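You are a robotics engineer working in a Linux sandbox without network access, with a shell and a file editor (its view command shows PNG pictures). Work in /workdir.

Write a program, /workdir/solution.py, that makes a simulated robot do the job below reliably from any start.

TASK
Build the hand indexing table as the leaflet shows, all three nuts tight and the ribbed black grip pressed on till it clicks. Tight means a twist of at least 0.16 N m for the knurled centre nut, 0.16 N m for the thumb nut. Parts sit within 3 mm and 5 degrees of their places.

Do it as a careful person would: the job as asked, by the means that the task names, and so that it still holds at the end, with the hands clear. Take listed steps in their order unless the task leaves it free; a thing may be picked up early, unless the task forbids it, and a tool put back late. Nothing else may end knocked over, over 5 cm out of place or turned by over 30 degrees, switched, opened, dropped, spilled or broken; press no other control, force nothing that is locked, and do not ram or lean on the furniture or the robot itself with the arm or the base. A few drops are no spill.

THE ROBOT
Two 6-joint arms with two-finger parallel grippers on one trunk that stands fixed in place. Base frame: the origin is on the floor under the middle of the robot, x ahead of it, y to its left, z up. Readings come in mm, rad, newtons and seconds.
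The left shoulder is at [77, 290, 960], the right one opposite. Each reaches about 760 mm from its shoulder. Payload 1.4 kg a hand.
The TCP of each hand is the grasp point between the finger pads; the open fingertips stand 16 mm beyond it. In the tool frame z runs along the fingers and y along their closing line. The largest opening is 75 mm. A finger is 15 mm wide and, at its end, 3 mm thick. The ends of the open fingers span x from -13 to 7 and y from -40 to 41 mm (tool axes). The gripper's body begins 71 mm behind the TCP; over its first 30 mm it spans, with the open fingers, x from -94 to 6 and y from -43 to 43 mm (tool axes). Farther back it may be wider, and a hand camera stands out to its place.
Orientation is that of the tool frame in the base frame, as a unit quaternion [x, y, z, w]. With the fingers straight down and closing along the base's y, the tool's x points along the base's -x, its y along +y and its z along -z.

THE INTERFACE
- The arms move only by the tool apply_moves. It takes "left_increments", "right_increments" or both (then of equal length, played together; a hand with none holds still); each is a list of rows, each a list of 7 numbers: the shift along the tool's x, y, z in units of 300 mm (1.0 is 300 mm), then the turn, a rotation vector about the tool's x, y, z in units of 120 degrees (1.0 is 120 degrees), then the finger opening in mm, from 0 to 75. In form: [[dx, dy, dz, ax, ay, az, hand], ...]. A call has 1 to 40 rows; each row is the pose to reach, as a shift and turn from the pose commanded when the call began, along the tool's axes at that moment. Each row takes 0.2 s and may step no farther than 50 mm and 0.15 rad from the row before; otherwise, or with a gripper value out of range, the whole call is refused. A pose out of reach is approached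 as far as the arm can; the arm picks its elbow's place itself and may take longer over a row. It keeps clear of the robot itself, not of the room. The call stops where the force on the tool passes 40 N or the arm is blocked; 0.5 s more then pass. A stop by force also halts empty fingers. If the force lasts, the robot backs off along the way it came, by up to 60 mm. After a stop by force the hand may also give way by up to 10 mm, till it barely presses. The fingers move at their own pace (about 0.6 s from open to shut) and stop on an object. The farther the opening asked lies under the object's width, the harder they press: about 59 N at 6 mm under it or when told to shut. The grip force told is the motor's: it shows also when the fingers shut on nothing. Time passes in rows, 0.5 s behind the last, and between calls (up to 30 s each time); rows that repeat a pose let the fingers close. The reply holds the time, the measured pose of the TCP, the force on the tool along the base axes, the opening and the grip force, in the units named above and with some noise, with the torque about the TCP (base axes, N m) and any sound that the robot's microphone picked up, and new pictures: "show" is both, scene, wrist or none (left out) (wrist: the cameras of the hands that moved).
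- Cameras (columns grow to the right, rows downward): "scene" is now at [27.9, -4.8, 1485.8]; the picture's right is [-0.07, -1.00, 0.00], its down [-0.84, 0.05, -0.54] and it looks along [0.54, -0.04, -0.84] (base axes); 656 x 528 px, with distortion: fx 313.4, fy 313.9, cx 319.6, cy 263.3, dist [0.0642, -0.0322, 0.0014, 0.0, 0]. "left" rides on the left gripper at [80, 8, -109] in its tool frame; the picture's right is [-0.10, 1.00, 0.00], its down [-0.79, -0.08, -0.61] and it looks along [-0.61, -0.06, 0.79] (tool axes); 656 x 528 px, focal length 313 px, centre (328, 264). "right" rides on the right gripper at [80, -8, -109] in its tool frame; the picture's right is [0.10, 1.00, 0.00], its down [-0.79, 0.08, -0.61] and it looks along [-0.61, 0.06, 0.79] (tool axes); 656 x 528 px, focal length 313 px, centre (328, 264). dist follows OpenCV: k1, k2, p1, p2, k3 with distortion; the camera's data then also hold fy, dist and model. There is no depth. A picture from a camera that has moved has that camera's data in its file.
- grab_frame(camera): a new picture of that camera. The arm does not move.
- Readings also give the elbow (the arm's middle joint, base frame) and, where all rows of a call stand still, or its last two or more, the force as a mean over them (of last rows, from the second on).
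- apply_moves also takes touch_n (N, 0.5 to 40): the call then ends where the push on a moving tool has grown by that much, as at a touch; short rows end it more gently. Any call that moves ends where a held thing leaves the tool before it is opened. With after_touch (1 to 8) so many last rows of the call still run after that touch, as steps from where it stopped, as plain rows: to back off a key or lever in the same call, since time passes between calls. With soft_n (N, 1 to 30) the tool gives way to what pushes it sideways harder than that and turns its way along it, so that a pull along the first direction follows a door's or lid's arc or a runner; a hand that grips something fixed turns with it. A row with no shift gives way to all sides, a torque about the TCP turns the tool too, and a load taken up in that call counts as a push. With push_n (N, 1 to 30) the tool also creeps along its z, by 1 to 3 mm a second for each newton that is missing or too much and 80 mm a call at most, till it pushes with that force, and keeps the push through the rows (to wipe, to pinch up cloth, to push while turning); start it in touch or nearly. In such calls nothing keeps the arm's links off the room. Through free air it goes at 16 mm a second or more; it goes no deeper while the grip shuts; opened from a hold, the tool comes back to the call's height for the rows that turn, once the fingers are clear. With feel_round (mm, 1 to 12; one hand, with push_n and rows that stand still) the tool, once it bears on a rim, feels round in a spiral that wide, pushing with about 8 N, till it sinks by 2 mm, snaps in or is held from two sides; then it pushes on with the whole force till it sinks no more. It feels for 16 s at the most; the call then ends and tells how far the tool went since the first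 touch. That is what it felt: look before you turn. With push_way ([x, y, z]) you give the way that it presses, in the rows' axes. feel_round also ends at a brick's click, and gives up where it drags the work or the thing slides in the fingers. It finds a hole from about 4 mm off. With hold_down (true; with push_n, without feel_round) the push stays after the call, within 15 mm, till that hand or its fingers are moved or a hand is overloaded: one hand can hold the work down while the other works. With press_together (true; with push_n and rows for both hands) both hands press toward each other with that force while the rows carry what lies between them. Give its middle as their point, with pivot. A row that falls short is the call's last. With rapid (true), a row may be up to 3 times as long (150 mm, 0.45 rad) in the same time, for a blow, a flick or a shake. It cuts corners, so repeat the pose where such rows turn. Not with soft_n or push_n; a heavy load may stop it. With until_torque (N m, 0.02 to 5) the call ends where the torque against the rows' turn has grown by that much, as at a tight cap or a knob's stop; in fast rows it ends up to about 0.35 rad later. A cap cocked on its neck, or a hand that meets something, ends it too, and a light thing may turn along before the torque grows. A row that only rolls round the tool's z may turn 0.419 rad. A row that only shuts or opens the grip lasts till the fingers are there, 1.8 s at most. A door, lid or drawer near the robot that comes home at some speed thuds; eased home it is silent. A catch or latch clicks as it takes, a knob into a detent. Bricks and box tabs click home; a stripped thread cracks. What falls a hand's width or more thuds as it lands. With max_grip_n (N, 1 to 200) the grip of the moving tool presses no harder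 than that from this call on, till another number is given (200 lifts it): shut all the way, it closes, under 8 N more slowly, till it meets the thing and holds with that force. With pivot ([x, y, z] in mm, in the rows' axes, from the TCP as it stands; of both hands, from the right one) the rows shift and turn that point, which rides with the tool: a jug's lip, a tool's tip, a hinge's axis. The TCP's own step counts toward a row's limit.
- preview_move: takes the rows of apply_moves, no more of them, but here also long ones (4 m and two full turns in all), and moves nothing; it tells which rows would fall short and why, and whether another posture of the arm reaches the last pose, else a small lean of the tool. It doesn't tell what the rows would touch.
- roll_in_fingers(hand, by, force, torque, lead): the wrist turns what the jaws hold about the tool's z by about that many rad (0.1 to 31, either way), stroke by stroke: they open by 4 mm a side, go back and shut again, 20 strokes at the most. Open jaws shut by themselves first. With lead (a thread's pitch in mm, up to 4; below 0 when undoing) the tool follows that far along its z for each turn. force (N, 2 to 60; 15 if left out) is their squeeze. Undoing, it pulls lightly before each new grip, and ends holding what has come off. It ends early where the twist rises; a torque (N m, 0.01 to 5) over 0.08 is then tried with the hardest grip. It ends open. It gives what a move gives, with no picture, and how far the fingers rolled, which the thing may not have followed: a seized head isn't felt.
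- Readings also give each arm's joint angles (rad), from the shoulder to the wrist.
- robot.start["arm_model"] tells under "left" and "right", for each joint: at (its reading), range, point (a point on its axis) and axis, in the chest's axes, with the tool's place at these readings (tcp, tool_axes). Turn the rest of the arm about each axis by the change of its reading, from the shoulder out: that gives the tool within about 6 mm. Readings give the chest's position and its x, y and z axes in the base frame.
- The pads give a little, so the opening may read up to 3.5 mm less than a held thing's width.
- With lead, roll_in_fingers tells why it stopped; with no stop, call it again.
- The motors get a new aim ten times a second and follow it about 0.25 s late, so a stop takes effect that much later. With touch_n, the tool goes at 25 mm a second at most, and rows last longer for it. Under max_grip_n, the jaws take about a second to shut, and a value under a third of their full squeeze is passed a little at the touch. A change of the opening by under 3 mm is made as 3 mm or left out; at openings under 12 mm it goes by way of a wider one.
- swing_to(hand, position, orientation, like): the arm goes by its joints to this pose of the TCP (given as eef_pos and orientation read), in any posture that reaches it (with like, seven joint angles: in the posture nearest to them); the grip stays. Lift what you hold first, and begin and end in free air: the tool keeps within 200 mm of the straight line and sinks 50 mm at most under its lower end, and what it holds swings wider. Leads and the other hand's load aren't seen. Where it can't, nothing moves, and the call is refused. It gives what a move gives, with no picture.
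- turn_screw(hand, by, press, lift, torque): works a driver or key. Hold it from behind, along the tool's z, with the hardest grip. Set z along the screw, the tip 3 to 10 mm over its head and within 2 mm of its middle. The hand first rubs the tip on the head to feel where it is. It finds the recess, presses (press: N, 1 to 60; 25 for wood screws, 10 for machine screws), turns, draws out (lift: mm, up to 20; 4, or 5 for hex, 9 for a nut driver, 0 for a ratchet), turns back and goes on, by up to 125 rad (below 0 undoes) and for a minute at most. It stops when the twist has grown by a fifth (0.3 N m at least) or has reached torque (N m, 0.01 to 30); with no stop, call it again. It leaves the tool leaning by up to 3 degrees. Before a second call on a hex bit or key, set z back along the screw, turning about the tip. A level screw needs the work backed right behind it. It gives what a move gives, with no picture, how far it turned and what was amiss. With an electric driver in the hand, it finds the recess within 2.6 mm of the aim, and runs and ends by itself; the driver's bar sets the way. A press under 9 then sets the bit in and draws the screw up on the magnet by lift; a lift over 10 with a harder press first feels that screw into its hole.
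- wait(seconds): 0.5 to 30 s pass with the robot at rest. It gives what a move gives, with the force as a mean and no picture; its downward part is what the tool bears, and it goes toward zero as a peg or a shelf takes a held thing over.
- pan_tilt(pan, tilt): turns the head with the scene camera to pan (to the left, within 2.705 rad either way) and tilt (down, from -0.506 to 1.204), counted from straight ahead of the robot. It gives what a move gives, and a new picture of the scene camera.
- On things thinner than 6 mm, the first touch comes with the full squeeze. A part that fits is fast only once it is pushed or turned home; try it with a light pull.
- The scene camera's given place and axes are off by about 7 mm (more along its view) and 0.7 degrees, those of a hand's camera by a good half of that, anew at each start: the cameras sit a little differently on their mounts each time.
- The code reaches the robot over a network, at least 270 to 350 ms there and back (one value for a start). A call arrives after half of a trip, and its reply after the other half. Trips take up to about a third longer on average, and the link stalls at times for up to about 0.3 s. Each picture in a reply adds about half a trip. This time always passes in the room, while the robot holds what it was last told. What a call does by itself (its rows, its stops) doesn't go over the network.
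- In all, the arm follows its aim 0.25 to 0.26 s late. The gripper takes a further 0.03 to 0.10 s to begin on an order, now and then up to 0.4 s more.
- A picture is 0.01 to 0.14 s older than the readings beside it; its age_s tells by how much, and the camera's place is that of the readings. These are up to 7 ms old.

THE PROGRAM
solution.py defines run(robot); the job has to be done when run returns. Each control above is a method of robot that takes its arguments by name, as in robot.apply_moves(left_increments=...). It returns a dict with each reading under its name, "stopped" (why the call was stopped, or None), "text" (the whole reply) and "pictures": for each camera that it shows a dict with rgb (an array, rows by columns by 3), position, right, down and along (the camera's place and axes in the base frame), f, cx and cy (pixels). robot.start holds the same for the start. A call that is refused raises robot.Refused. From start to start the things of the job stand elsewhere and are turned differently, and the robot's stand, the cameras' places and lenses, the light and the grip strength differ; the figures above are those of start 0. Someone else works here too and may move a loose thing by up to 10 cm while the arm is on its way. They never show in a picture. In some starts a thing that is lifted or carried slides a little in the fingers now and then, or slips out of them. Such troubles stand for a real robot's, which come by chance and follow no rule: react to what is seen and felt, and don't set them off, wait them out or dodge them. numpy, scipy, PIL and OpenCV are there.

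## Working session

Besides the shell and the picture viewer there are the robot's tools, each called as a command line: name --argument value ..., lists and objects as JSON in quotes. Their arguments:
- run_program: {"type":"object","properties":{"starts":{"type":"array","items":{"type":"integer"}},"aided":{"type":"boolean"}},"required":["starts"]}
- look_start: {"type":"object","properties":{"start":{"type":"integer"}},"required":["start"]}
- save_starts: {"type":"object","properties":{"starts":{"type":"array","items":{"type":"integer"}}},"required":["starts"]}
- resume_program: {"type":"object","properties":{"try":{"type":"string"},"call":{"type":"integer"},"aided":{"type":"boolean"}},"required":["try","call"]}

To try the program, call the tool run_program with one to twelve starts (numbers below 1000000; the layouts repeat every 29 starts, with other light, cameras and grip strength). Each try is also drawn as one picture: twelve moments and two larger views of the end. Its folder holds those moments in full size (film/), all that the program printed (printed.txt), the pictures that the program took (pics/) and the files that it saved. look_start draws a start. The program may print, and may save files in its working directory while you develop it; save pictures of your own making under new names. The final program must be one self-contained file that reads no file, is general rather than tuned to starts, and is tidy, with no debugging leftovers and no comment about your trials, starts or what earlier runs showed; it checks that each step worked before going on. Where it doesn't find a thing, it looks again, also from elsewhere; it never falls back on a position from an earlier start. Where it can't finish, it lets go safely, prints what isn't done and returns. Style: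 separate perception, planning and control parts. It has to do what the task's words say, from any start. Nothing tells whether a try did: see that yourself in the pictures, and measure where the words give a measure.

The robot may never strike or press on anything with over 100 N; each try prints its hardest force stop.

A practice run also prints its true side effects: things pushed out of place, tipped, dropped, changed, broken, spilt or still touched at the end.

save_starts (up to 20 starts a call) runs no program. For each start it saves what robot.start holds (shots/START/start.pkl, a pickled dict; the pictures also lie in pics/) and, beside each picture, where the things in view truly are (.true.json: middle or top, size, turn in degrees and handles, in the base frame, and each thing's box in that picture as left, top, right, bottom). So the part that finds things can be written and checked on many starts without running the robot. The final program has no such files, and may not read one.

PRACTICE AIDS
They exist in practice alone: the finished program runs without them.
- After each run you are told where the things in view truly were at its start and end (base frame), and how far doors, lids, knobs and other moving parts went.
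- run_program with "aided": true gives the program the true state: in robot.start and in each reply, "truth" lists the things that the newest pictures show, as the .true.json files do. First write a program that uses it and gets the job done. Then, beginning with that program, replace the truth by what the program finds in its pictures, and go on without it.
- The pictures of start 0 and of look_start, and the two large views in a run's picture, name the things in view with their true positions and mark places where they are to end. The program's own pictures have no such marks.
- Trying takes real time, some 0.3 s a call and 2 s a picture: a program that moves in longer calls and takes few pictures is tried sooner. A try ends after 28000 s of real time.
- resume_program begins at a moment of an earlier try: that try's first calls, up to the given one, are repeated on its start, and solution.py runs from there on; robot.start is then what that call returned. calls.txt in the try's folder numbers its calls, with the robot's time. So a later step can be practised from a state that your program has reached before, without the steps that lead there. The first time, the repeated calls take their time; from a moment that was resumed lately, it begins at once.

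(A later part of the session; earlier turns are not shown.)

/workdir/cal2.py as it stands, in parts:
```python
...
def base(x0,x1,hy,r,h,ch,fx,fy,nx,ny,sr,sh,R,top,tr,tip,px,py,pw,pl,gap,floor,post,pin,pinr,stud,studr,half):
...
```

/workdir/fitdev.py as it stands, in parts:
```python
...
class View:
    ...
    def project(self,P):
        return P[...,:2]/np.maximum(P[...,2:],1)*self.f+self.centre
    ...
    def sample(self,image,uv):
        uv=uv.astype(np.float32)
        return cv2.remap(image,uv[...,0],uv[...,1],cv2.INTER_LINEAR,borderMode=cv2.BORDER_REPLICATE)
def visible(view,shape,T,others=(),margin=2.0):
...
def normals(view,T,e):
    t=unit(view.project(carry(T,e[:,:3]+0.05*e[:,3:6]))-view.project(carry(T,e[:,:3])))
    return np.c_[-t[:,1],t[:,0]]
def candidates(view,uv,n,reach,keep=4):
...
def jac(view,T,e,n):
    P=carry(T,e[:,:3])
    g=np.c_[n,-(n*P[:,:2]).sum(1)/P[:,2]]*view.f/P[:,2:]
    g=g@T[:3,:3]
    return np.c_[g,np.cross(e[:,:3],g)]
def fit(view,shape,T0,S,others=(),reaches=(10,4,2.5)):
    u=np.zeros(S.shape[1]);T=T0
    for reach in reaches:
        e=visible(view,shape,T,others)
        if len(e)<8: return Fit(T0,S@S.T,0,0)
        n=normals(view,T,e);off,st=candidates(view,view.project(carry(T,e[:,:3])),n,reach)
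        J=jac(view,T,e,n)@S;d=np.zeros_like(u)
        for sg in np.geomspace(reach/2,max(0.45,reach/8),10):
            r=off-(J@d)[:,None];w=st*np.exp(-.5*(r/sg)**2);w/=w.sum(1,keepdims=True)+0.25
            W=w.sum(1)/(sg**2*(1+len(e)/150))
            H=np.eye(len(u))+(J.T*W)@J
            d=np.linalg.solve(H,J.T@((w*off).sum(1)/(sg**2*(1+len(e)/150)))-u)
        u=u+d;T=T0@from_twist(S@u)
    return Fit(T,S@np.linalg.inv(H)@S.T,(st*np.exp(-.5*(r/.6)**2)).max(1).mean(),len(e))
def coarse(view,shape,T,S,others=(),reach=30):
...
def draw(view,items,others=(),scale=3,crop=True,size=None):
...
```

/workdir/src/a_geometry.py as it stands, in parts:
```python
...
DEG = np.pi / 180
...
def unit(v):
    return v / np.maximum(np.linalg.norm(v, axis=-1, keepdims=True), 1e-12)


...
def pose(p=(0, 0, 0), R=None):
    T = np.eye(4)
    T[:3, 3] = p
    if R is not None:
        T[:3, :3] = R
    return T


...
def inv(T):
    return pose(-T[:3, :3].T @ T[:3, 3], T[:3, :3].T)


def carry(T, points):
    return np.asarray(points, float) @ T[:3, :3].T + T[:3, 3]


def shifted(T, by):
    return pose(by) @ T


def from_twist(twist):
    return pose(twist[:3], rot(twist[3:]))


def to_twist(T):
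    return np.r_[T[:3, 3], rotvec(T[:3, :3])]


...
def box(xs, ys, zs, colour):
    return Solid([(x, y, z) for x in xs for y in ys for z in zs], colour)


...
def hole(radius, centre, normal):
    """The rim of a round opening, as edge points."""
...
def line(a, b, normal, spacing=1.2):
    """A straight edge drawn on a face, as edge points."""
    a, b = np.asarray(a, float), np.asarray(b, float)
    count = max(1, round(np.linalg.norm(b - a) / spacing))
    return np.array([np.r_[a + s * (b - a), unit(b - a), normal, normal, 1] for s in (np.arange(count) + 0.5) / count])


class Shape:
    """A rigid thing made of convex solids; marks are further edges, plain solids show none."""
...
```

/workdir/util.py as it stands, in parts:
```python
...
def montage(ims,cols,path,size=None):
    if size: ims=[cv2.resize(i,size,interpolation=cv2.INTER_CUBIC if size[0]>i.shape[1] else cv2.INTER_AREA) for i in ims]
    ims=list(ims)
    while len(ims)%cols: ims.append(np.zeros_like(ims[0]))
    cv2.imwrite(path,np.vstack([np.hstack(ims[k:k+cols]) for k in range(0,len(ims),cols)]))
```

View /workdir/pics/l.png

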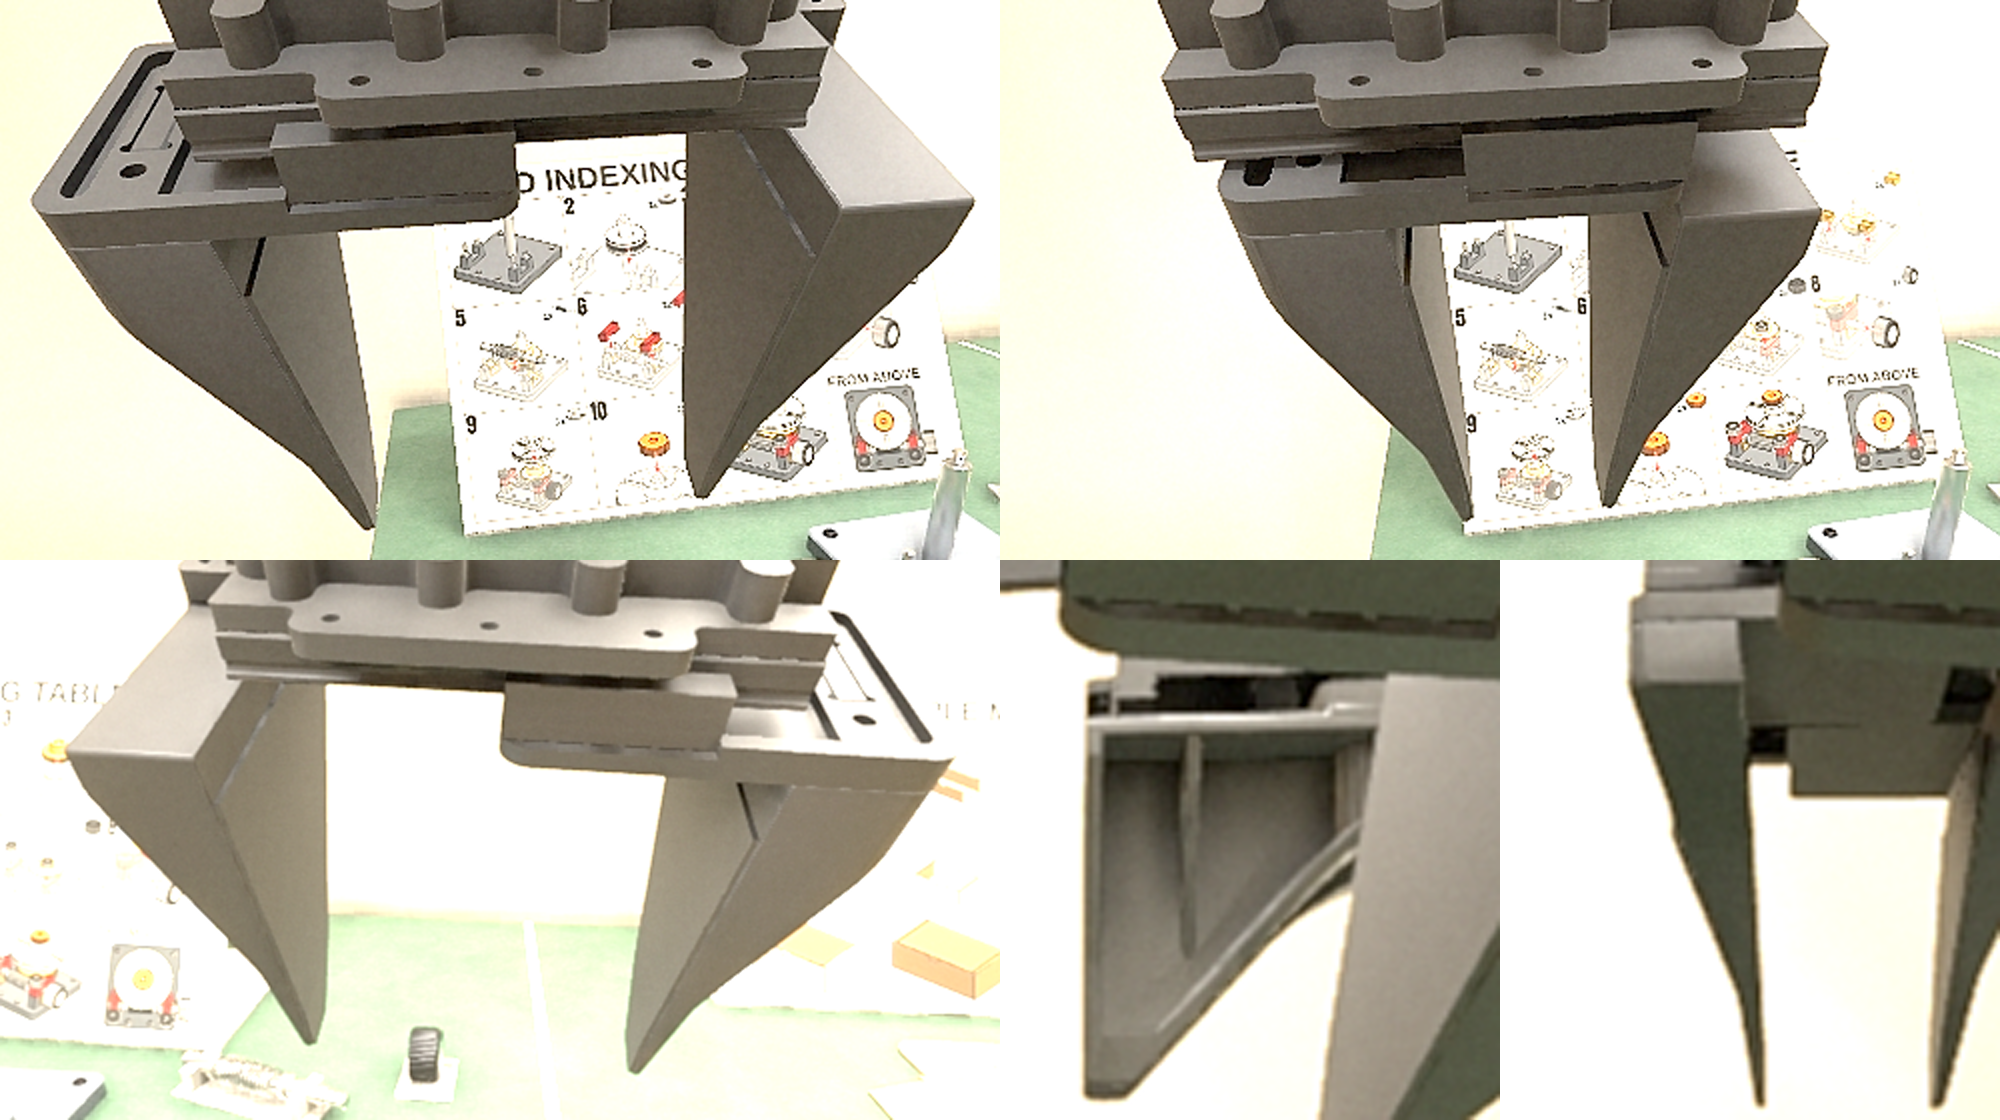

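```bash
cd /workdir; export OMP_NUM_THREADS=1 OPENBLAS_NUM_THREADS=1; cat > v.py <<'E'
from fitdev import *
from scipy.optimize import least_squares
np.set_printoptions(suppress=True,precision=2,linewidth=170)
def nominal(s):
    sg=1 if s=='left' else -1
    r=unit(np.array([-0.0975*sg,0.9952,0]));a=np.array([-0.6093,-0.0597*sg,0.7907]);a=unit(a-r*(a@r))
    return pose([80,8*sg,-110],np.c_[r,np.cross(a,r),a])
V=[('left',75.1,(60,50),(0,0),dict(At=(370,528),Ak1=(307,462),Ak2=(131,335),Ao=(33,202),Ab=(72,248),Ai=(247,295),Bt=(702,496),Bk1=(748,420),Bk2=(913,285),Bo=(974,202),Bn=(839,207),Bi=(812,256),h1=(359,80),h2=(533,72),h3=(702,63))),
('left',30,(60,50),(1000,0),dict(At=(1468,520),Ak1=(1420,455),Ak2=(1280,320),Ao=(1219,188),Ab=(1243,237),Ai=(1408,287),Bt=(1608,506),Bk1=(1640,432),Bk2=(1778,290),Bo=(1820,210),Bn=(1680,216),Bi=(1666,266))),
('right',75.1,(100,50),(0,560),dict(Bt=(311,1043),Bk1=(268,968),Bk2=(122,838),Bo=(67,753),Bn=(192,757),Bi=(215,801),h3=(330,618),h2=(489,626),h1=(654,634),At=(634,1072),Ak1=(697,1003),Ak2=(860,880),Ao=(955,758),Ab=(922,793),Ai=(757,840)))]
names=list(V[0][4])
pri={'left':np.array([-0.44,2.44,-0.99,0.09,0.17,0.25]),'right':np.array([4.59,-1.83,-5.1,-0.35,-0.15,-0.17])}
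def res(x):
    P=dict(zip(names,x[12:].reshape(-1,3)));r=[]
    for s,w,o,mo,pts in V:
        d=x[:6] if s=='left' else x[6:12];sg=1 if s=='left' else -1
        T=inv(nominal(s)@from_twist(d*[1,1,1,DEG,DEG,DEG]))
        for n,uv in pts.items():
            p=P[n].copy()
            if n[0]!='h': p[1]=(p[1]+w/2)*(1 if n[0]=='A' else -1)
            p[1]*=sg;Xc=carry(T,p)
            u=655-(o[0]+(uv[0]-mo[0]+.5)/2-.5);v=527-(o[1]+(uv[1]-mo[1]+.5)/2-.5)
            r+=list((Xc[:2]/Xc[2]*313.4+[327.5,263.5]-[u,v])/(2 if 'k' in n else .7))
    r+=list((x[:6]-pri['left'])/[1,1,1,.3,.3,.3])+list((x[6:12]-pri['right'])/[1,1,1,.3,.3,.3])
    for n in ('t','k1','k2','i'): r+=list((P['A'+n]-P['B'+n])/.3)
    return r
s=least_squares(res,np.r_[pri['left'],pri['right'],np.tile([5,5,-40],len(names))]);print(s.cost,s.x[:12])
for n,p in zip(names,s.x[12:].reshape(-1,3)): print(n,p)
E
python3 v.py
```

```text
36.16961974630021 [-0.55  2.13 -0.7   0.    0.08  0.23  4.29 -1.53 -5.4  -0.27 -0.05 -0.33]
At [ 5.84  1.16 15.12]
Ak1 [ 1.32  8.75 -6.69]
Ak2 [  2.26  25.06 -44.05]
Ao [  2.56  25.38 -67.2 ]
Ab [  2.26  24.89 -60.39]
Ai [  6.16   3.73 -53.46]
Bt [ 5.71  1.3  15.02]
Bk1 [ 1.19  8.49 -6.69]
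Bk2 [  2.46  25.11 -43.88]
Bo [  5.31  24.99 -60.7 ]
Bn [  5.92   4.72 -61.66]
Bi [  5.96   3.82 -53.64]
h1 [  9.82  18.67 -82.96]
h2 [  3.38   0.13 -80.28]
h3 [  2.16 -19.91 -79.85]
```

```bash
cd /workdir; export OMP_NUM_THREADS=1 OPENBLAS_NUM_THREADS=1; cat >> fitdev.py <<'E'
def nominal(s):
    sg=1 if s=='left' else -1
    r=unit(np.array([-0.0975*sg,0.9952,0]));a=np.array([-0.6093,-0.0597*sg,0.7907]);a=unit(a-r*(a@r))
    return pose([80,8*sg,-110],np.c_[r,np.cross(a,r),a])
def calibrate2(make,m,obs,fixed=(),rounds=5,reach=3,step=.05,damp=.5):
    """obs: list of [view,T0,S,others,key]; poses keep their prior about T0."""
    from scipy.spatial import cKDTree
    names=[k for k in m if k not in fixed];out=[None]*len(obs)
    for it in range(rounds):
        cache={}
        for key in set(o[4] for o in obs):
            sh=make(key,**m);D=[]
            for k in names:
                a=make(key,**{**m,k:m[k]+step})
                _,ix=cKDTree(np.c_[a.edges[:,:3],3*np.abs(a.edges[:,3:6])]).query(np.c_[sh.edges[:,:3],3*np.abs(sh.edges[:,3:6])])
                d=a.edges[ix,:3]-sh.edges[:,:3];t=sh.edges[:,3:6];d-=t*(d*t).sum(1)[:,None];d/=step;d[np.linalg.norm(d,axis=1)>2.5]=0;D.append(d)
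            cache[key]=(sh,np.stack(D,2),cKDTree(sh.edges[:,:6]))
        H=np.eye(len(names))*damp;g=np.zeros(len(names));sup=[]
        for i,(view,T0,S,others,key) in enumerate(obs):
            sh,D,tree=cache[key]
            f=fit(view,sh,T0,S,others,(reach+3,reach,2.5),start=out[i].T if out[i] else coarse(view,sh,T0,S,others,20));out[i]=f;T=f.T;sup.append(f.support)
            e=visible(view,sh,T,others)
            if len(e)<10: continue
            n=normals(view,T,e);off,st=candidates(view,view.project(carry(T,e[:,:3])),n,reach)
            J=jac(view,T,e,n);Jm=np.einsum('ij,ijk->ik',J[:,:3],D[tree.query(e[:,:6])[1]]);Jp=J@S
            sg=max(.5,reach/2*.7**it);w=st*np.exp(-.5*(off/sg)**2);w/=w.sum(1,keepdims=True)+.25
            W=w.sum(1);b=(w*off).sum(1);u=np.linalg.pinv(S)@to_twist(inv(T0)@T)
            A=np.linalg.inv(np.eye(S.shape[1])+(Jp.T*W)@Jp);B=(Jm.T*W)@Jp
            H+=(Jm.T*W)@Jm-B@A@B.T;g+=Jm.T@b-B@A@(Jp.T@b-u)
        d=np.linalg.solve(H,g)*1.2
        for k,x in zip(names,d): m[k]+=x
    print('support',np.mean(sup).round(3),{k:round(float(m[k]),2) for k in m})
    return out
E
python3 - <<'E'
s=open('/workdir/fitdev.py').read()
s=s.replace("def fit(view,shape,T0,S,others=(),reaches=(10,4,2.5)):\n    u=np.zeros(S.shape[1]);T=T0","def fit(view,shape,T0,S,others=(),reaches=(10,4,2.5),start=None):\n    u=np.zeros(S.shape[1]) if start is None else np.linalg.pinv(S)@to_twist(inv(T0)@start);T=T0@from_twist(S@u)")
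open('/workdir/fitdev.py','w').write(s)
E
cat > cal4.py <<'E'
from fitdev import *;from util import montage
import pickle
np.set_printoptions(suppress=True,precision=2,linewidth=170)
DUMMY=box((-50,-49),(0,1),(-150,-149),'x')
def hand(key,tx,ty,tz,k1x,k1y,k1z,k2x,k2y,k2z,ix,iy,fx,fy,b0x,b1x,b2x,b1y,b2y,aox,aoy,aoz,box_,boy,boz,ey,hx,hy,hz,rx,rz,cx,cz):
    side,w=key;sg=1 if side=='left' else -1;M=[]
    for s in (1,-1):
        def P(x,y,z): return (x,sg*s*(y+w/2),z)
        out=[P(tx,ty,tz),P(k1x,k1y,k1z),P(k2x,k2y,k2z)]
        if s<0: out+=[P(box_,boy,boz),P(box_-25,ey,boz)]
        else: out+=[P(aox,aoy,aoz),P(aox-25,ey,aoz)]
        M+=[line(a,b,X) for a,b in zip(out,out[1:])]
        M.append(line(P(fx,fy,tz),P(ix,iy,-53),X))
        back=[P(b0x,fy,tz),P(b1x,b1y,-5),P(b2x,b2y,-22)]
        M+=[line(a,b,-Y*sg*s) for a,b in zip(back,back[1:])]
        if s<0: M.append(line(P(box_,boy,boz),P(box_,5,boz),X))
    M+=[hole(1.25,np.array([hx,y*hy,hz]),X) for y in (-1,0,1)]
    return Shape([],M,[DUMMY])
if __name__=='__main__':
    m=dict(tx=5.8,ty=1.8,tz=15.2,k1x=1.3,k1y=8.6,k1z=-6.7,k2x=2.4,k2y=25,k2z=-44,ix=6,iy=3.8,fx=6,fy=.2,b0x=-3,b1x=-20,b2x=-38,b1y=1,b2y=2,aox=2.5,aoy=25.3,aoz=-67,box_=5.3,boy=25,boz=-60.7,ey=25,hx=3,hy=20,hz=-80,rx=0,rz=0,cx=0,cz=0)
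    obs=[]
    def Sm(T,k=1):
        A=np.zeros((6,6));R=T[:3,:3].T;c=inv(T)[:3,3]
        A[:3,:3]=R*np.array([2.5,2.5,4])*k;A[3:,3:]=R*.25*DEG*k;A[:3,3:]=np.cross(c,A[3:,3:].T).T
        return A
    for i in range(0,29):
        d=pickle.load(open(f'shots/{i}/start.pkl','rb'))
        for s in('left','right'):
            T=inv(nominal(s));obs.append([View(d['pictures'][s]),T,Sm(T),(),(s,75.)])
    pri={'left':np.array([-0.55,2.13,-0.7,0,0.08,0.23]),'right':np.array([4.29,-1.53,-5.4,-0.27,-0.05,-0.33])}
    for e in pickle.load(open(f'runs/005_start17/log.pkl','rb')):
        if e['tag']=='fingers' and e['w'] in(15,45):
            s=e['side'];T=inv(nominal(s)@from_twist(pri[s]*[1,1,1,DEG,DEG,DEG]))
            obs+=[[View(e['rep']['pictures'][s]),T,Sm(T,.2),(),(s,e['w'])]]*3
    fx=('rx','rz','cx','cz')
    calibrate2(hand,m,obs,fx,4,4);out=calibrate2(hand,m,obs,fx,5,2.5)
    D=np.array([to_twist(o[1]@inv(f.T)) for o,f in zip(obs,out)])*[1,1,1,57,57,57]
    print(D[:58].mean(0),D[:58].std(0));print(D[34:36]);print(D[58::3]);print(np.array([f.support for f in out]))
    print(np.mean([np.sqrt(np.diag(f.cov)) for f in out],0)*[1,1,1,57,57,57])
    pickle.dump(m,open('hand.pkl','wb'))
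    montage([draw(obs[i][0],[(hand(obs[i][4],**m),out[i].T)],size=900) for i in (34,64)],2,'pics/l.png')
E
time python3 cal4.py
```

```text
support 0.463 {'tx': 6.1, 'ty': 3.35, 'tz': 10.11, 'k1x': 5.55, 'k1y': 7.77, 'k1z': -12.08, 'k2x': 5.5, 'k2y': 23.69, 'k2z': -49.94, 'ix': 8.66, 'iy': 2.68, 'fx': 7.54, 'fy': -0.69, 'b0x': -3.98, 'b1x': -21.76, 'b2x': -37.06, 'b1y': 0.31, 'b2y': 1.38, 'aox': 3.68, 'aoy': 25.0, 'aoz': -67.77, 'box_': 6.39, 'boy': 25.11, 'boz': -62.01, 'ey': 24.87, 'hx': 1.73, 'hy': 20.1, 'hz': -80.14, 'rx': 0.0, 'rz': 0.0, 'cx': 0.0, 'cz': 0.0}
support 0.501 {'tx': 6.03, 'ty': 2.68, 'tz': 14.82, 'k1x': 5.92, 'k1y': 7.58, 'k1z': -11.75, 'k2x': 6.2, 'k2y': 23.31, 'k2z': -50.0, 'ix': 9.23, 'iy': 2.45, 'fx': 6.51, 'fy': -0.58, 'b0x': -2.45, 'b1x': -23.46, 'b2x': -37.97, 'b1y': 0.45, 'b2y': 1.46, 'aox': 3.36, 'aoy': 25.33, 'aoz': -67.39, 'box_': 6.85, 'boy': 25.04, 'boz': -62.23, 'ey': 25.16, 'hx': 1.56, 'hy': 20.1, 'hz': -79.75, 'rx': 0.0, 'rz': 0.0, 'cx': 0.0, 'cz': 0.0}
[ 0.43  0.02  0.21 -0.02  0.02  0.04] [2.22 2.23 3.11 0.26 0.24 0.29]
[[-0.51  2.04 -0.66 -0.04 -0.07  0.06]
 [ 0.98 -0.17 -2.62  0.09  0.66  0.15]]
[[ 0.04  0.37 -1.18  0.02 -0.02  0.04]
 [-0.15 -0.03  0.55  0.01  0.02 -0.01]
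 [ 0.07  0.1  -1.05 -0.02 -0.04 -0.02]
 [ 0.   -0.21  0.95  0.01 -0.02  0.03]]
[0.43 0.45 0.52 0.59 0.42 0.56 0.51 0.57 0.55 0.55 0.37 0.56 0.41 0.52 0.53 0.48 0.57 0.57 0.4  0.6  0.54 0.44 0.53 0.39 0.41 0.45 0.43 0.44 0.38 0.55 0.48 0.51 0.45
 0.45 0.47 0.3  0.57 0.41 0.4  0.53 0.42 0.41 0.43 0.54 0.38 0.42 0.28 0.4  0.55 0.57 0.41 0.43 0.55 0.43 0.44 0.41 0.41 0.58 0.62 0.62 0.62 0.64 0.64 0.64 0.68 0.68
 0.68 0.63 0.63 0.63]
[0.07 0.05 0.05 0.05 0.08 0.08]
real	0m15.739s
user	0m15.435s
sys	0m0.352s
```

View /workdir/pics/l.png

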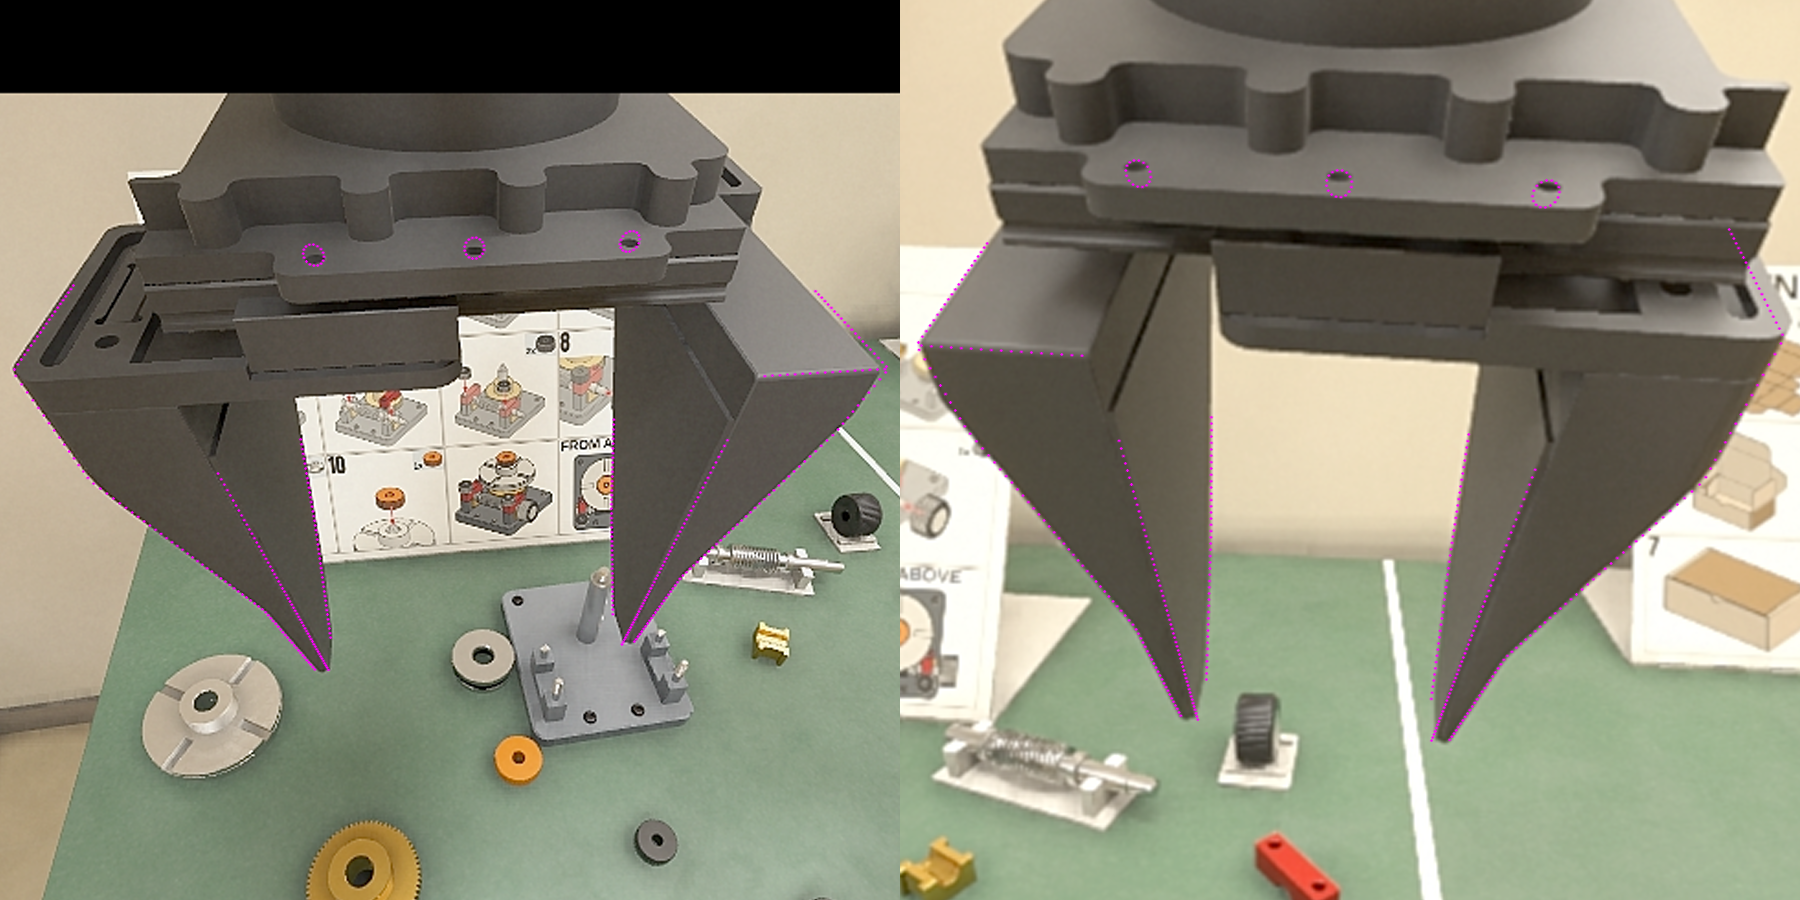

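```bash
cd /workdir; export OMP_NUM_THREADS=1 OPENBLAS_NUM_THREADS=1; cat > v.py <<'E'
from cal2 import *
m,F=pickle.load(open('base2.pkl','rb'));sh=base(**m)
L=[e for e in pickle.load(open(f'runs/005_start17/log.pkl','rb')) if e['tag']=='base']
S=np.diag([8,8,8,.03,.03,.03])
for side in('left','right'):
  o=[]
  for k in (.97,.985,1,1.015,1.03):
    sup=[]
    for e,(T,c) in list(zip(L,F))[::2]:
        if e['side']!=side: continue
        v=View(e['rep']['pictures'][side]);v.f*=k;T=T.copy();T[2,3]*=k
        sup.append(fit(v,sh,T,S,reaches=(5,3,2.5)).support)
    o.append(np.mean(sup).round(3))
  print(side,o)
E
python3 v.py
cat > cal4.py <<'E'
from fitdev import *;from util import montage
import pickle
np.set_printoptions(suppress=True,precision=2,linewidth=170)
DUMMY=box((-50,-49),(0,1),(-150,-149),'x')
def hand(key,**m):
    side,w=key;sg=1 if side=='left' else -1;M=[]
    for s,a in ((1,'a'),(-1,'b')):
        def P(n): return (m[a+n+'x'],sg*s*(m[a+n+'y']+w/2),m[a+n+'z'])
        out=[P('t'),P('k'),P('l'),P('o'),P('e')]
        M+=[line(p,q,X) for p,q in zip(out,out[1:])]
        M.append(line(P('f'),P('i'),X))
        back=[P('p'),P('q'),P('r')]
        M+=[line(p,q,-Y*sg*s) for p,q in zip(back,back[1:])]
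        if s<0: M.append(line(P('o'),np.array(P('o'))+[0,sg*19,0],X))
        else: M.append(line((m['cx'],sg*(w/2-2),m['cz']),(m['cx'],sg*(w/2-24),m['cz']),X))
    M+=[hole(m['hr'],np.array([m['hx'],y*m['hy'],m['hz']]),-Z) for y in (-1,0,1)]
    return Shape([],M,[DUMMY])
def Sm(T,k=1):
    A=np.zeros((6,6));R=T[:3,:3].T;c=inv(T)[:3,3]
    A[:3,:3]=R*np.array([2.5,2.5,4])*k;A[3:,3:]=R*.25*DEG*k;A[:3,3:]=np.cross(c,A[3:,3:].T).T
    return A
def best(view,sh,T,S):
    F=[fit(view,sh,T,S,(),(8,4,2.5),start=coarse(view,sh,shifted(T,[0,0,z]),S,(),24)) for z in (-7,-3.5,0,3.5,7)]
    return max(F,key=lambda f:f.support)
if __name__=='__main__':
    m=dict(hx=2.5,hy=20,hz=-80.3,hr=1.3,cx=2.5,cz=-60.4)
    for a in 'ab':
        for n,p in dict(t=(6,2.3,15),k=(5.9,7.6,-11.7),l=(6.2,23.3,-50),o=(3.4,25.3,-67.4) if a=='a' else (6.5,25,-62),e=(-12,25.2,-67.4) if a=='a' else (-18,25,-62),f=(6.3,0,15),i=(7,3.3,-50),p=(-2.5,0,15),q=(-23,.6,-5),r=(-38,1.5,-22)).items():
            for c,x in zip('xyz',p): m[a+n+c]=x
    obs=[]
    for i in range(0,29):
        d=pickle.load(open(f'shots/{i}/start.pkl','rb'))
        for s in('left','right'):
            T=inv(nominal(s));obs.append([View(d['pictures'][s]),T,Sm(T),(),(s,75.)])
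    pri={'left':np.array([-0.55,2.13,-0.7,0,0.08,0.23]),'right':np.array([4.29,-1.53,-5.4,-0.27,-0.05,-0.33])}
    for e in pickle.load(open(f'runs/005_start17/log.pkl','rb')):
        if e['tag']=='fingers' and e['w'] in(15,45,75):
            s=e['side'];T=inv(nominal(s)@from_twist(pri[s]*[1,1,1,DEG,DEG,DEG]))
            obs+=[[View(e['rep']['pictures'][s]),T,Sm(T,.08),(),(s,e['w'])]]*4
    import fitdev;oc=coarse
    fx=[a+n for a in 'ab' for n in ('tz','fz','iz','pz','qz','rz','ex')]
    for k in range(3):
        H={key:hand(key,**m) for key in set(o[4] for o in obs)}
        st={id(o[0]):best(o[0],H[o[4]],o[1],o[2]).T for o in obs}
        fitdev.coarse=lambda v,*a:st[id(v)]
        out=calibrate2(hand,m,obs,fx,4,3 if k==0 else 2,damp=3)
    D=np.array([to_twist(o[1]@inv(f.T)) for o,f in zip(obs,out)])*[1,1,1,57,57,57]
    print(D[:58].mean(0),D[:58].std(0));print(D[34:36]);print(D[58::4]);print(np.array([f.support for f in out]))
    pickle.dump(m,open('hand.pkl','wb'))
    montage([draw(obs[i][0],[(hand(obs[i][4],**m),out[i].T)],size=900) for i in (35,74)],2,'pics/l.png')
E
time python3 cal4.py | tail -n 13
```

```text
left [np.float64(0.611), np.float64(0.644), np.float64(0.654), np.float64(0.637), np.float64(0.604)]
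right [np.float64(0.505), np.float64(0.53), np.float64(0.541), np.float64(0.534), np.float64(0.511)]
support 0.676 {'hx': 1.75, 'hy': 20.01, 'hz': -79.72, 'hr': 1.09, 'cx': 6.46, 'cz': -63.37, 'atx': 5.42, 'aty': 2.95, 'atz': 15.0, 'akx': 5.84, 'aky': 7.38, 'akz': -11.27, 'alx': 5.28, 'aly': 23.64, 'alz': -48.92, 'aox': 3.01, 'aoy': 25.38, 'aoz': -66.29, 'aex': -12.0, 'aey': 28.65, 'aez': -63.1, 'afx': 4.89, 'afy': -0.63, 'afz': 15.0, 'aix': 9.38, 'aiy': 2.65, 'aiz': -50.0, 'apx': -5.99, 'apy': -0.12, 'apz': 15.0, 'aqx': -23.1, 'aqy': 0.2, 'aqz': -5.0, 'arx': -39.87, 'ary': 1.64, 'arz': -22.0, 'btx': 5.08, 'bty': 3.3, 'btz': 15.0, 'bkx': 5.33, 'bky': 7.69, 'bkz': -10.67, 'blx': 5.65, 'bly': 25.0, 'blz': -52.88, 'box': 5.89, 'boy': 25.13, 'boz': -61.16, 'bex': -18.0, 'bey': 24.99, 'bez': -61.35, 'bfx': 4.36, 'bfy': -0.07, 'bfz': 15.0, 'bix': 8.84, 'biy': 2.3, 'biz': -50.0, 'bpx': -7.45, 'bpy': 0.19, 'bpz': 15.0, 'bqx': -24.63, 'bqy': 0.49, 'bqz': -5.0, 'brx': -40.79, 'bry': 1.87, 'brz': -22.0}
[ 0.45 -0.18  1.17  0.    0.03  0.04] [2.16 2.22 4.   0.23 0.22 0.25]
[[-0.27  2.18 -0.74 -0.05  0.01  0.46]
 [ 4.5  -1.6  -5.28 -0.31 -0.17 -0.25]]
[[-0.02  0.16 -0.05  0.    0.    0.02]
 [-0.02  0.09 -0.15  0.   -0.    0.01]
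 [-0.03  0.1  -0.12  0.   -0.01  0.  ]
 [-0.07 -0.09  0.02 -0.   -0.01 -0.  ]
 [-0.03 -0.11 -0.01 -0.   -0.01  0.  ]
 [-0.01 -0.07  0.03  0.    0.    0.  ]]
[0.61 0.59 0.77 0.67 0.65 0.66 0.61 0.64 0.63 0.65 0.65 0.67 0.65 0.58 0.64 0.54 0.7  0.69 0.68 0.69 0.62 0.65 0.62 0.67 0.66 0.61 0.65 0.62 0.65 0.65 0.7  0.65 0.67
 0.69 0.7  0.64 0.68 0.66 0.66 0.64 0.6  0.68 0.66 0.61 0.67 0.66 0.66 0.62 0.65 0.68 0.65 0.68 0.67 0.7  0.68 0.68 0.63 0.69 0.68 0.68 0.68 0.68 0.69 0.69 0.69 0.69
 0.77 0.77 0.77 0.77 0.7  0.7  0.7  0.7  0.77 0.77 0.77 0.77 0.76 0.76 0.76 0.76]
real	1m4.520s
user	1m5.446s
sys	0m0.332s
```

View /workdir/pics/l.png

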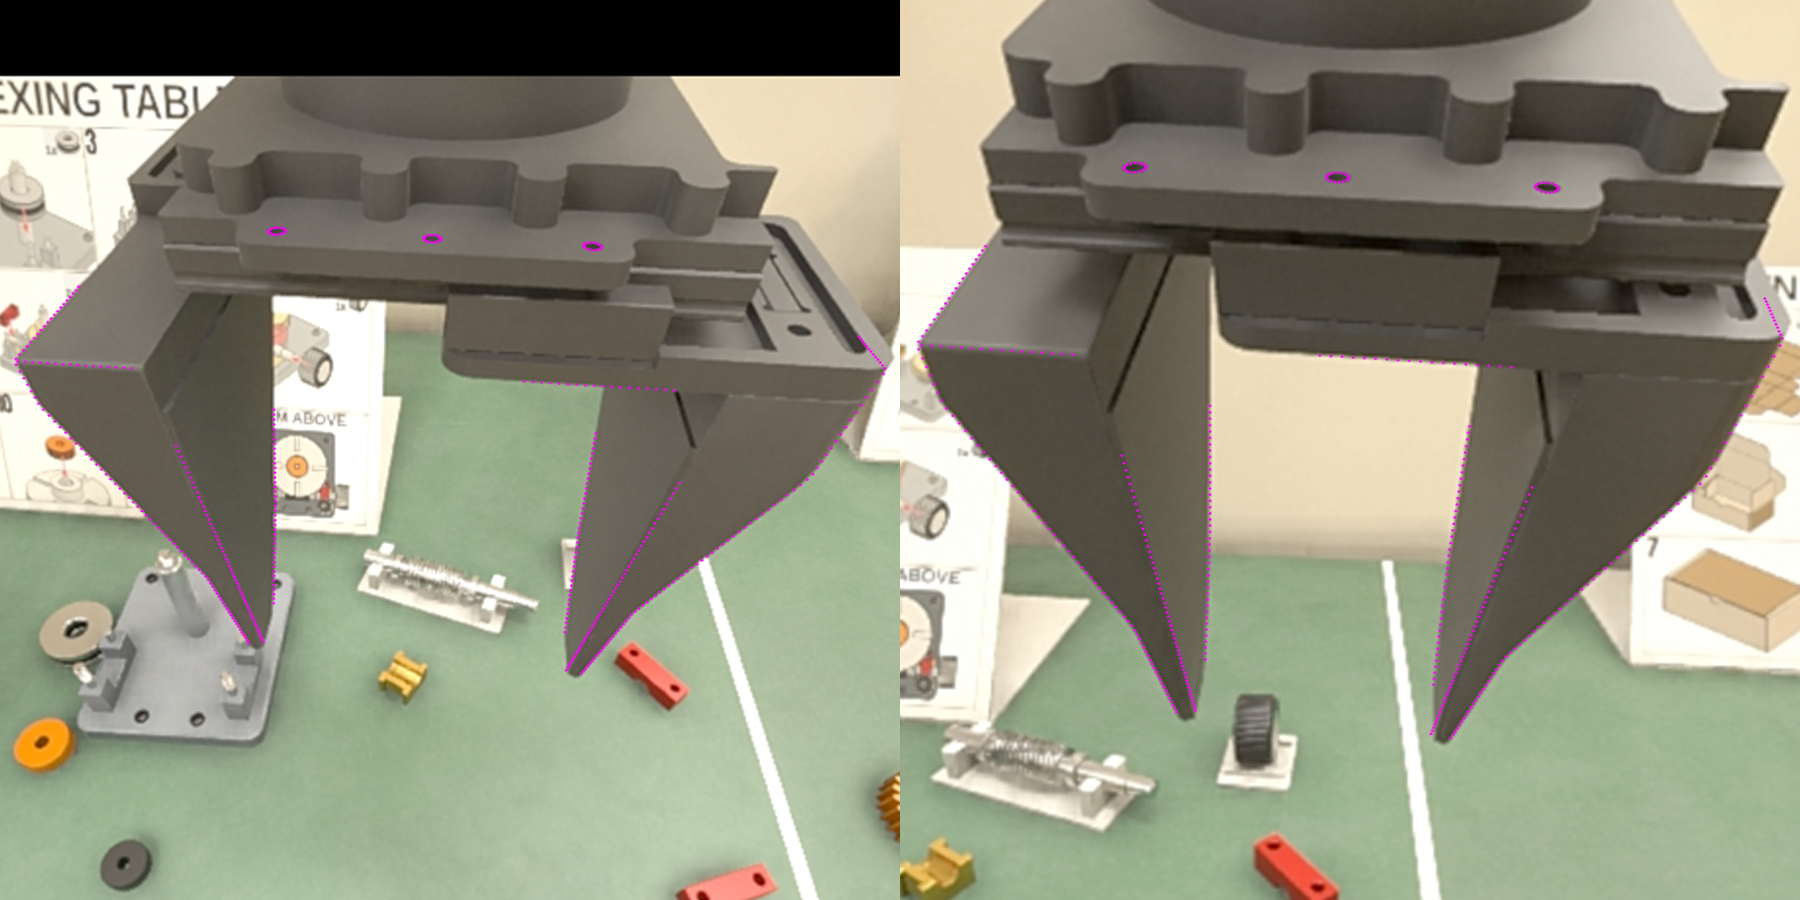

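```bash
cd /workdir; export OMP_NUM_THREADS=1 OPENBLAS_NUM_THREADS=1; cat > v.py <<'E'
from fitdev import *;from util import *
np.set_printoptions(suppress=True,precision=2,linewidth=170)
def chroma(rgb):
    l=np.log(cv2.GaussianBlur(rgb.astype(np.float32),(0,0),.7)+8)
    return np.dstack([l[...,0]-l[...,1],l[...,2]-l[...,1],l[...,1]])
tabs=[];ims=[];pts={}
for i in range(29):
    d=pickle.load(open(f'shots/{i}/start.pkl','rb'));v=View(d['pictures']['scene'])
    c=chroma(v.rgb)
    g=np.stack(np.meshgrid(np.arange(300,650,6.),np.arange(-350,400,6.),[740.]),-1).reshape(-1,1,3)
    s=v.sample(c,v.project(carry(inv(v.T),g)))[:,0]
    gr=-(s[:,0]+s[:,1]*.6);k=gr>np.percentile(gr,70);t=np.median(s[k],0);tabs.append(t)
    c=c-t
    if i%5==0:
        uv=v.project(carry(inv(v.T),[450,0,740])).astype(int)
        cc=c[uv[1]-90:uv[1]+90,uv[0]-160:uv[0]+160]
        ims+=[v.rgb[uv[1]-90:uv[1]+90,uv[0]-160:uv[0]+160,::-1],np.clip(np.dstack([cc[...,1]*200+100,cc[...,0]*0+100,cc[...,0]*300+30]),0,255).astype(np.uint8),cv2.cvtColor(np.clip((cc[...,0]+.5*cc[...,1])*500+60,0,255).astype(np.uint8),8)]
    for th in json.load(open(f'shots/{i}/pics/000_scene.true.json'))['things']:
        if 'box' in th:
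            x0,y0,x1,y1=th['box'];cc=chroma(d['pictures']['scene']['rgb'])[y0:y1+1,x0:x1+1].reshape(-1,3)-t
            k=np.hypot(cc[:,0],cc[:,1])>.2
            if k.sum()>15: pts.setdefault(th['name'],[]).append(np.median(cc[k],0))
print(np.array(tabs).T)
for n,p in pts.items(): print(n,len(p),*np.percentile(p,[15,50,85],axis=0).T)
montage(ims,3,'pics/l.png',(480,270))
E
python3 v.py
```

```text
[[-0.19 -0.1  -0.18 -0.18 -0.17 -0.15 -0.16 -0.24 -0.1  -0.17 -0.15 -0.16 -0.21 -0.14 -0.14 -0.16 -0.14 -0.17 -0.12 -0.2  -0.17 -0.22 -0.19 -0.17 -0.12 -0.14 -0.17
  -0.14 -0.18]
 [-0.24 -0.23 -0.24 -0.27 -0.25 -0.21 -0.27 -0.2  -0.3  -0.32 -0.3  -0.29 -0.24 -0.26 -0.25 -0.26 -0.24 -0.24 -0.3  -0.22 -0.27 -0.22 -0.25 -0.27 -0.29 -0.33 -0.25
  -0.3  -0.25]
 [ 4.87  4.72  4.82  4.8   4.65  4.86  4.8   5.06  4.76  4.85  5.11  4.77  5.02  4.95  4.87  4.9   4.73  4.75  4.83  4.81  4.87  4.8   4.79  4.88  4.85  5.01  4.76
   4.82  4.64]]
thrust bearing 25 [0.23 0.25 0.27] [0.05 0.08 0.11] [-0.05  0.1   0.26]
worm wheel 27 [0.44 0.5  0.51] [-0.74 -0.7  -0.53] [-0.23 -0.16 -0.08]
slotted face plate 27 [0.23 0.25 0.26] [0.08 0.1  0.13] [-0.45  0.16  0.28]
worm shaft 27 [0.2  0.21 0.22] [0.14 0.15 0.16] [0.07 0.2  0.29]
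saddle clamp 47 [0.82 0.88 0.99] [-0.03  0.    0.05] [-0.8  -0.61 -0.45]
half shell 50 [0.28 0.33 0.36] [-0.43 -0.35 -0.24] [-0.18 -0.02  0.19]
thumb nut 52 [0.21 0.22 0.24] [0.09 0.11 0.14] [-0.74 -0.64 -0.42]
knurled centre nut 27 [0.55 0.63 0.67] [-0.89 -0.74 -0.5 ] [-0.28 -0.07  0.05]
ribbed hand grip 22 [0.2  0.21 0.22] [0.13 0.15 0.16] [-0.56 -0.42 -0.3 ]
brown sample mailer left front ear 6 [0.35 0.35 0.36] [-0.05 -0.05 -0.04] [0.24 0.29 0.35]
sample gear 26 [0.27 0.35 0.46] [-0.34 -0.17 -0.11] [0.02 0.33 0.47]
brown sample mailer left inner wall 18 [0.35 0.36 0.36] [-0.07 -0.06 -0.04] [0.24 0.33 0.38]
brown sample mailer left wall top 7 [0.36 0.36 0.37] [-0.06 -0.05 -0.04] [0.2  0.3  0.33]
worm holder 19 [0.2  0.21 0.22] [0.14 0.15 0.17] [-0.21  0.23  0.29]
knob holder 17 [0.2  0.21 0.22] [0.14 0.15 0.15] [-0.11  0.09  0.23]
hand table leaflet 2 [0.22 0.23 0.23] [0.13 0.13 0.14] [0.26 0.31 0.36]
brown sample mailer left outer wall 1 [0.37 0.37 0.37] [-0.04 -0.04 -0.04] [0.24 0.24 0.24]
brown sample mailer front wall 1 [0.37 0.37 0.37] [-0.06 -0.06 -0.06] [0.18 0.18 0.18]
```

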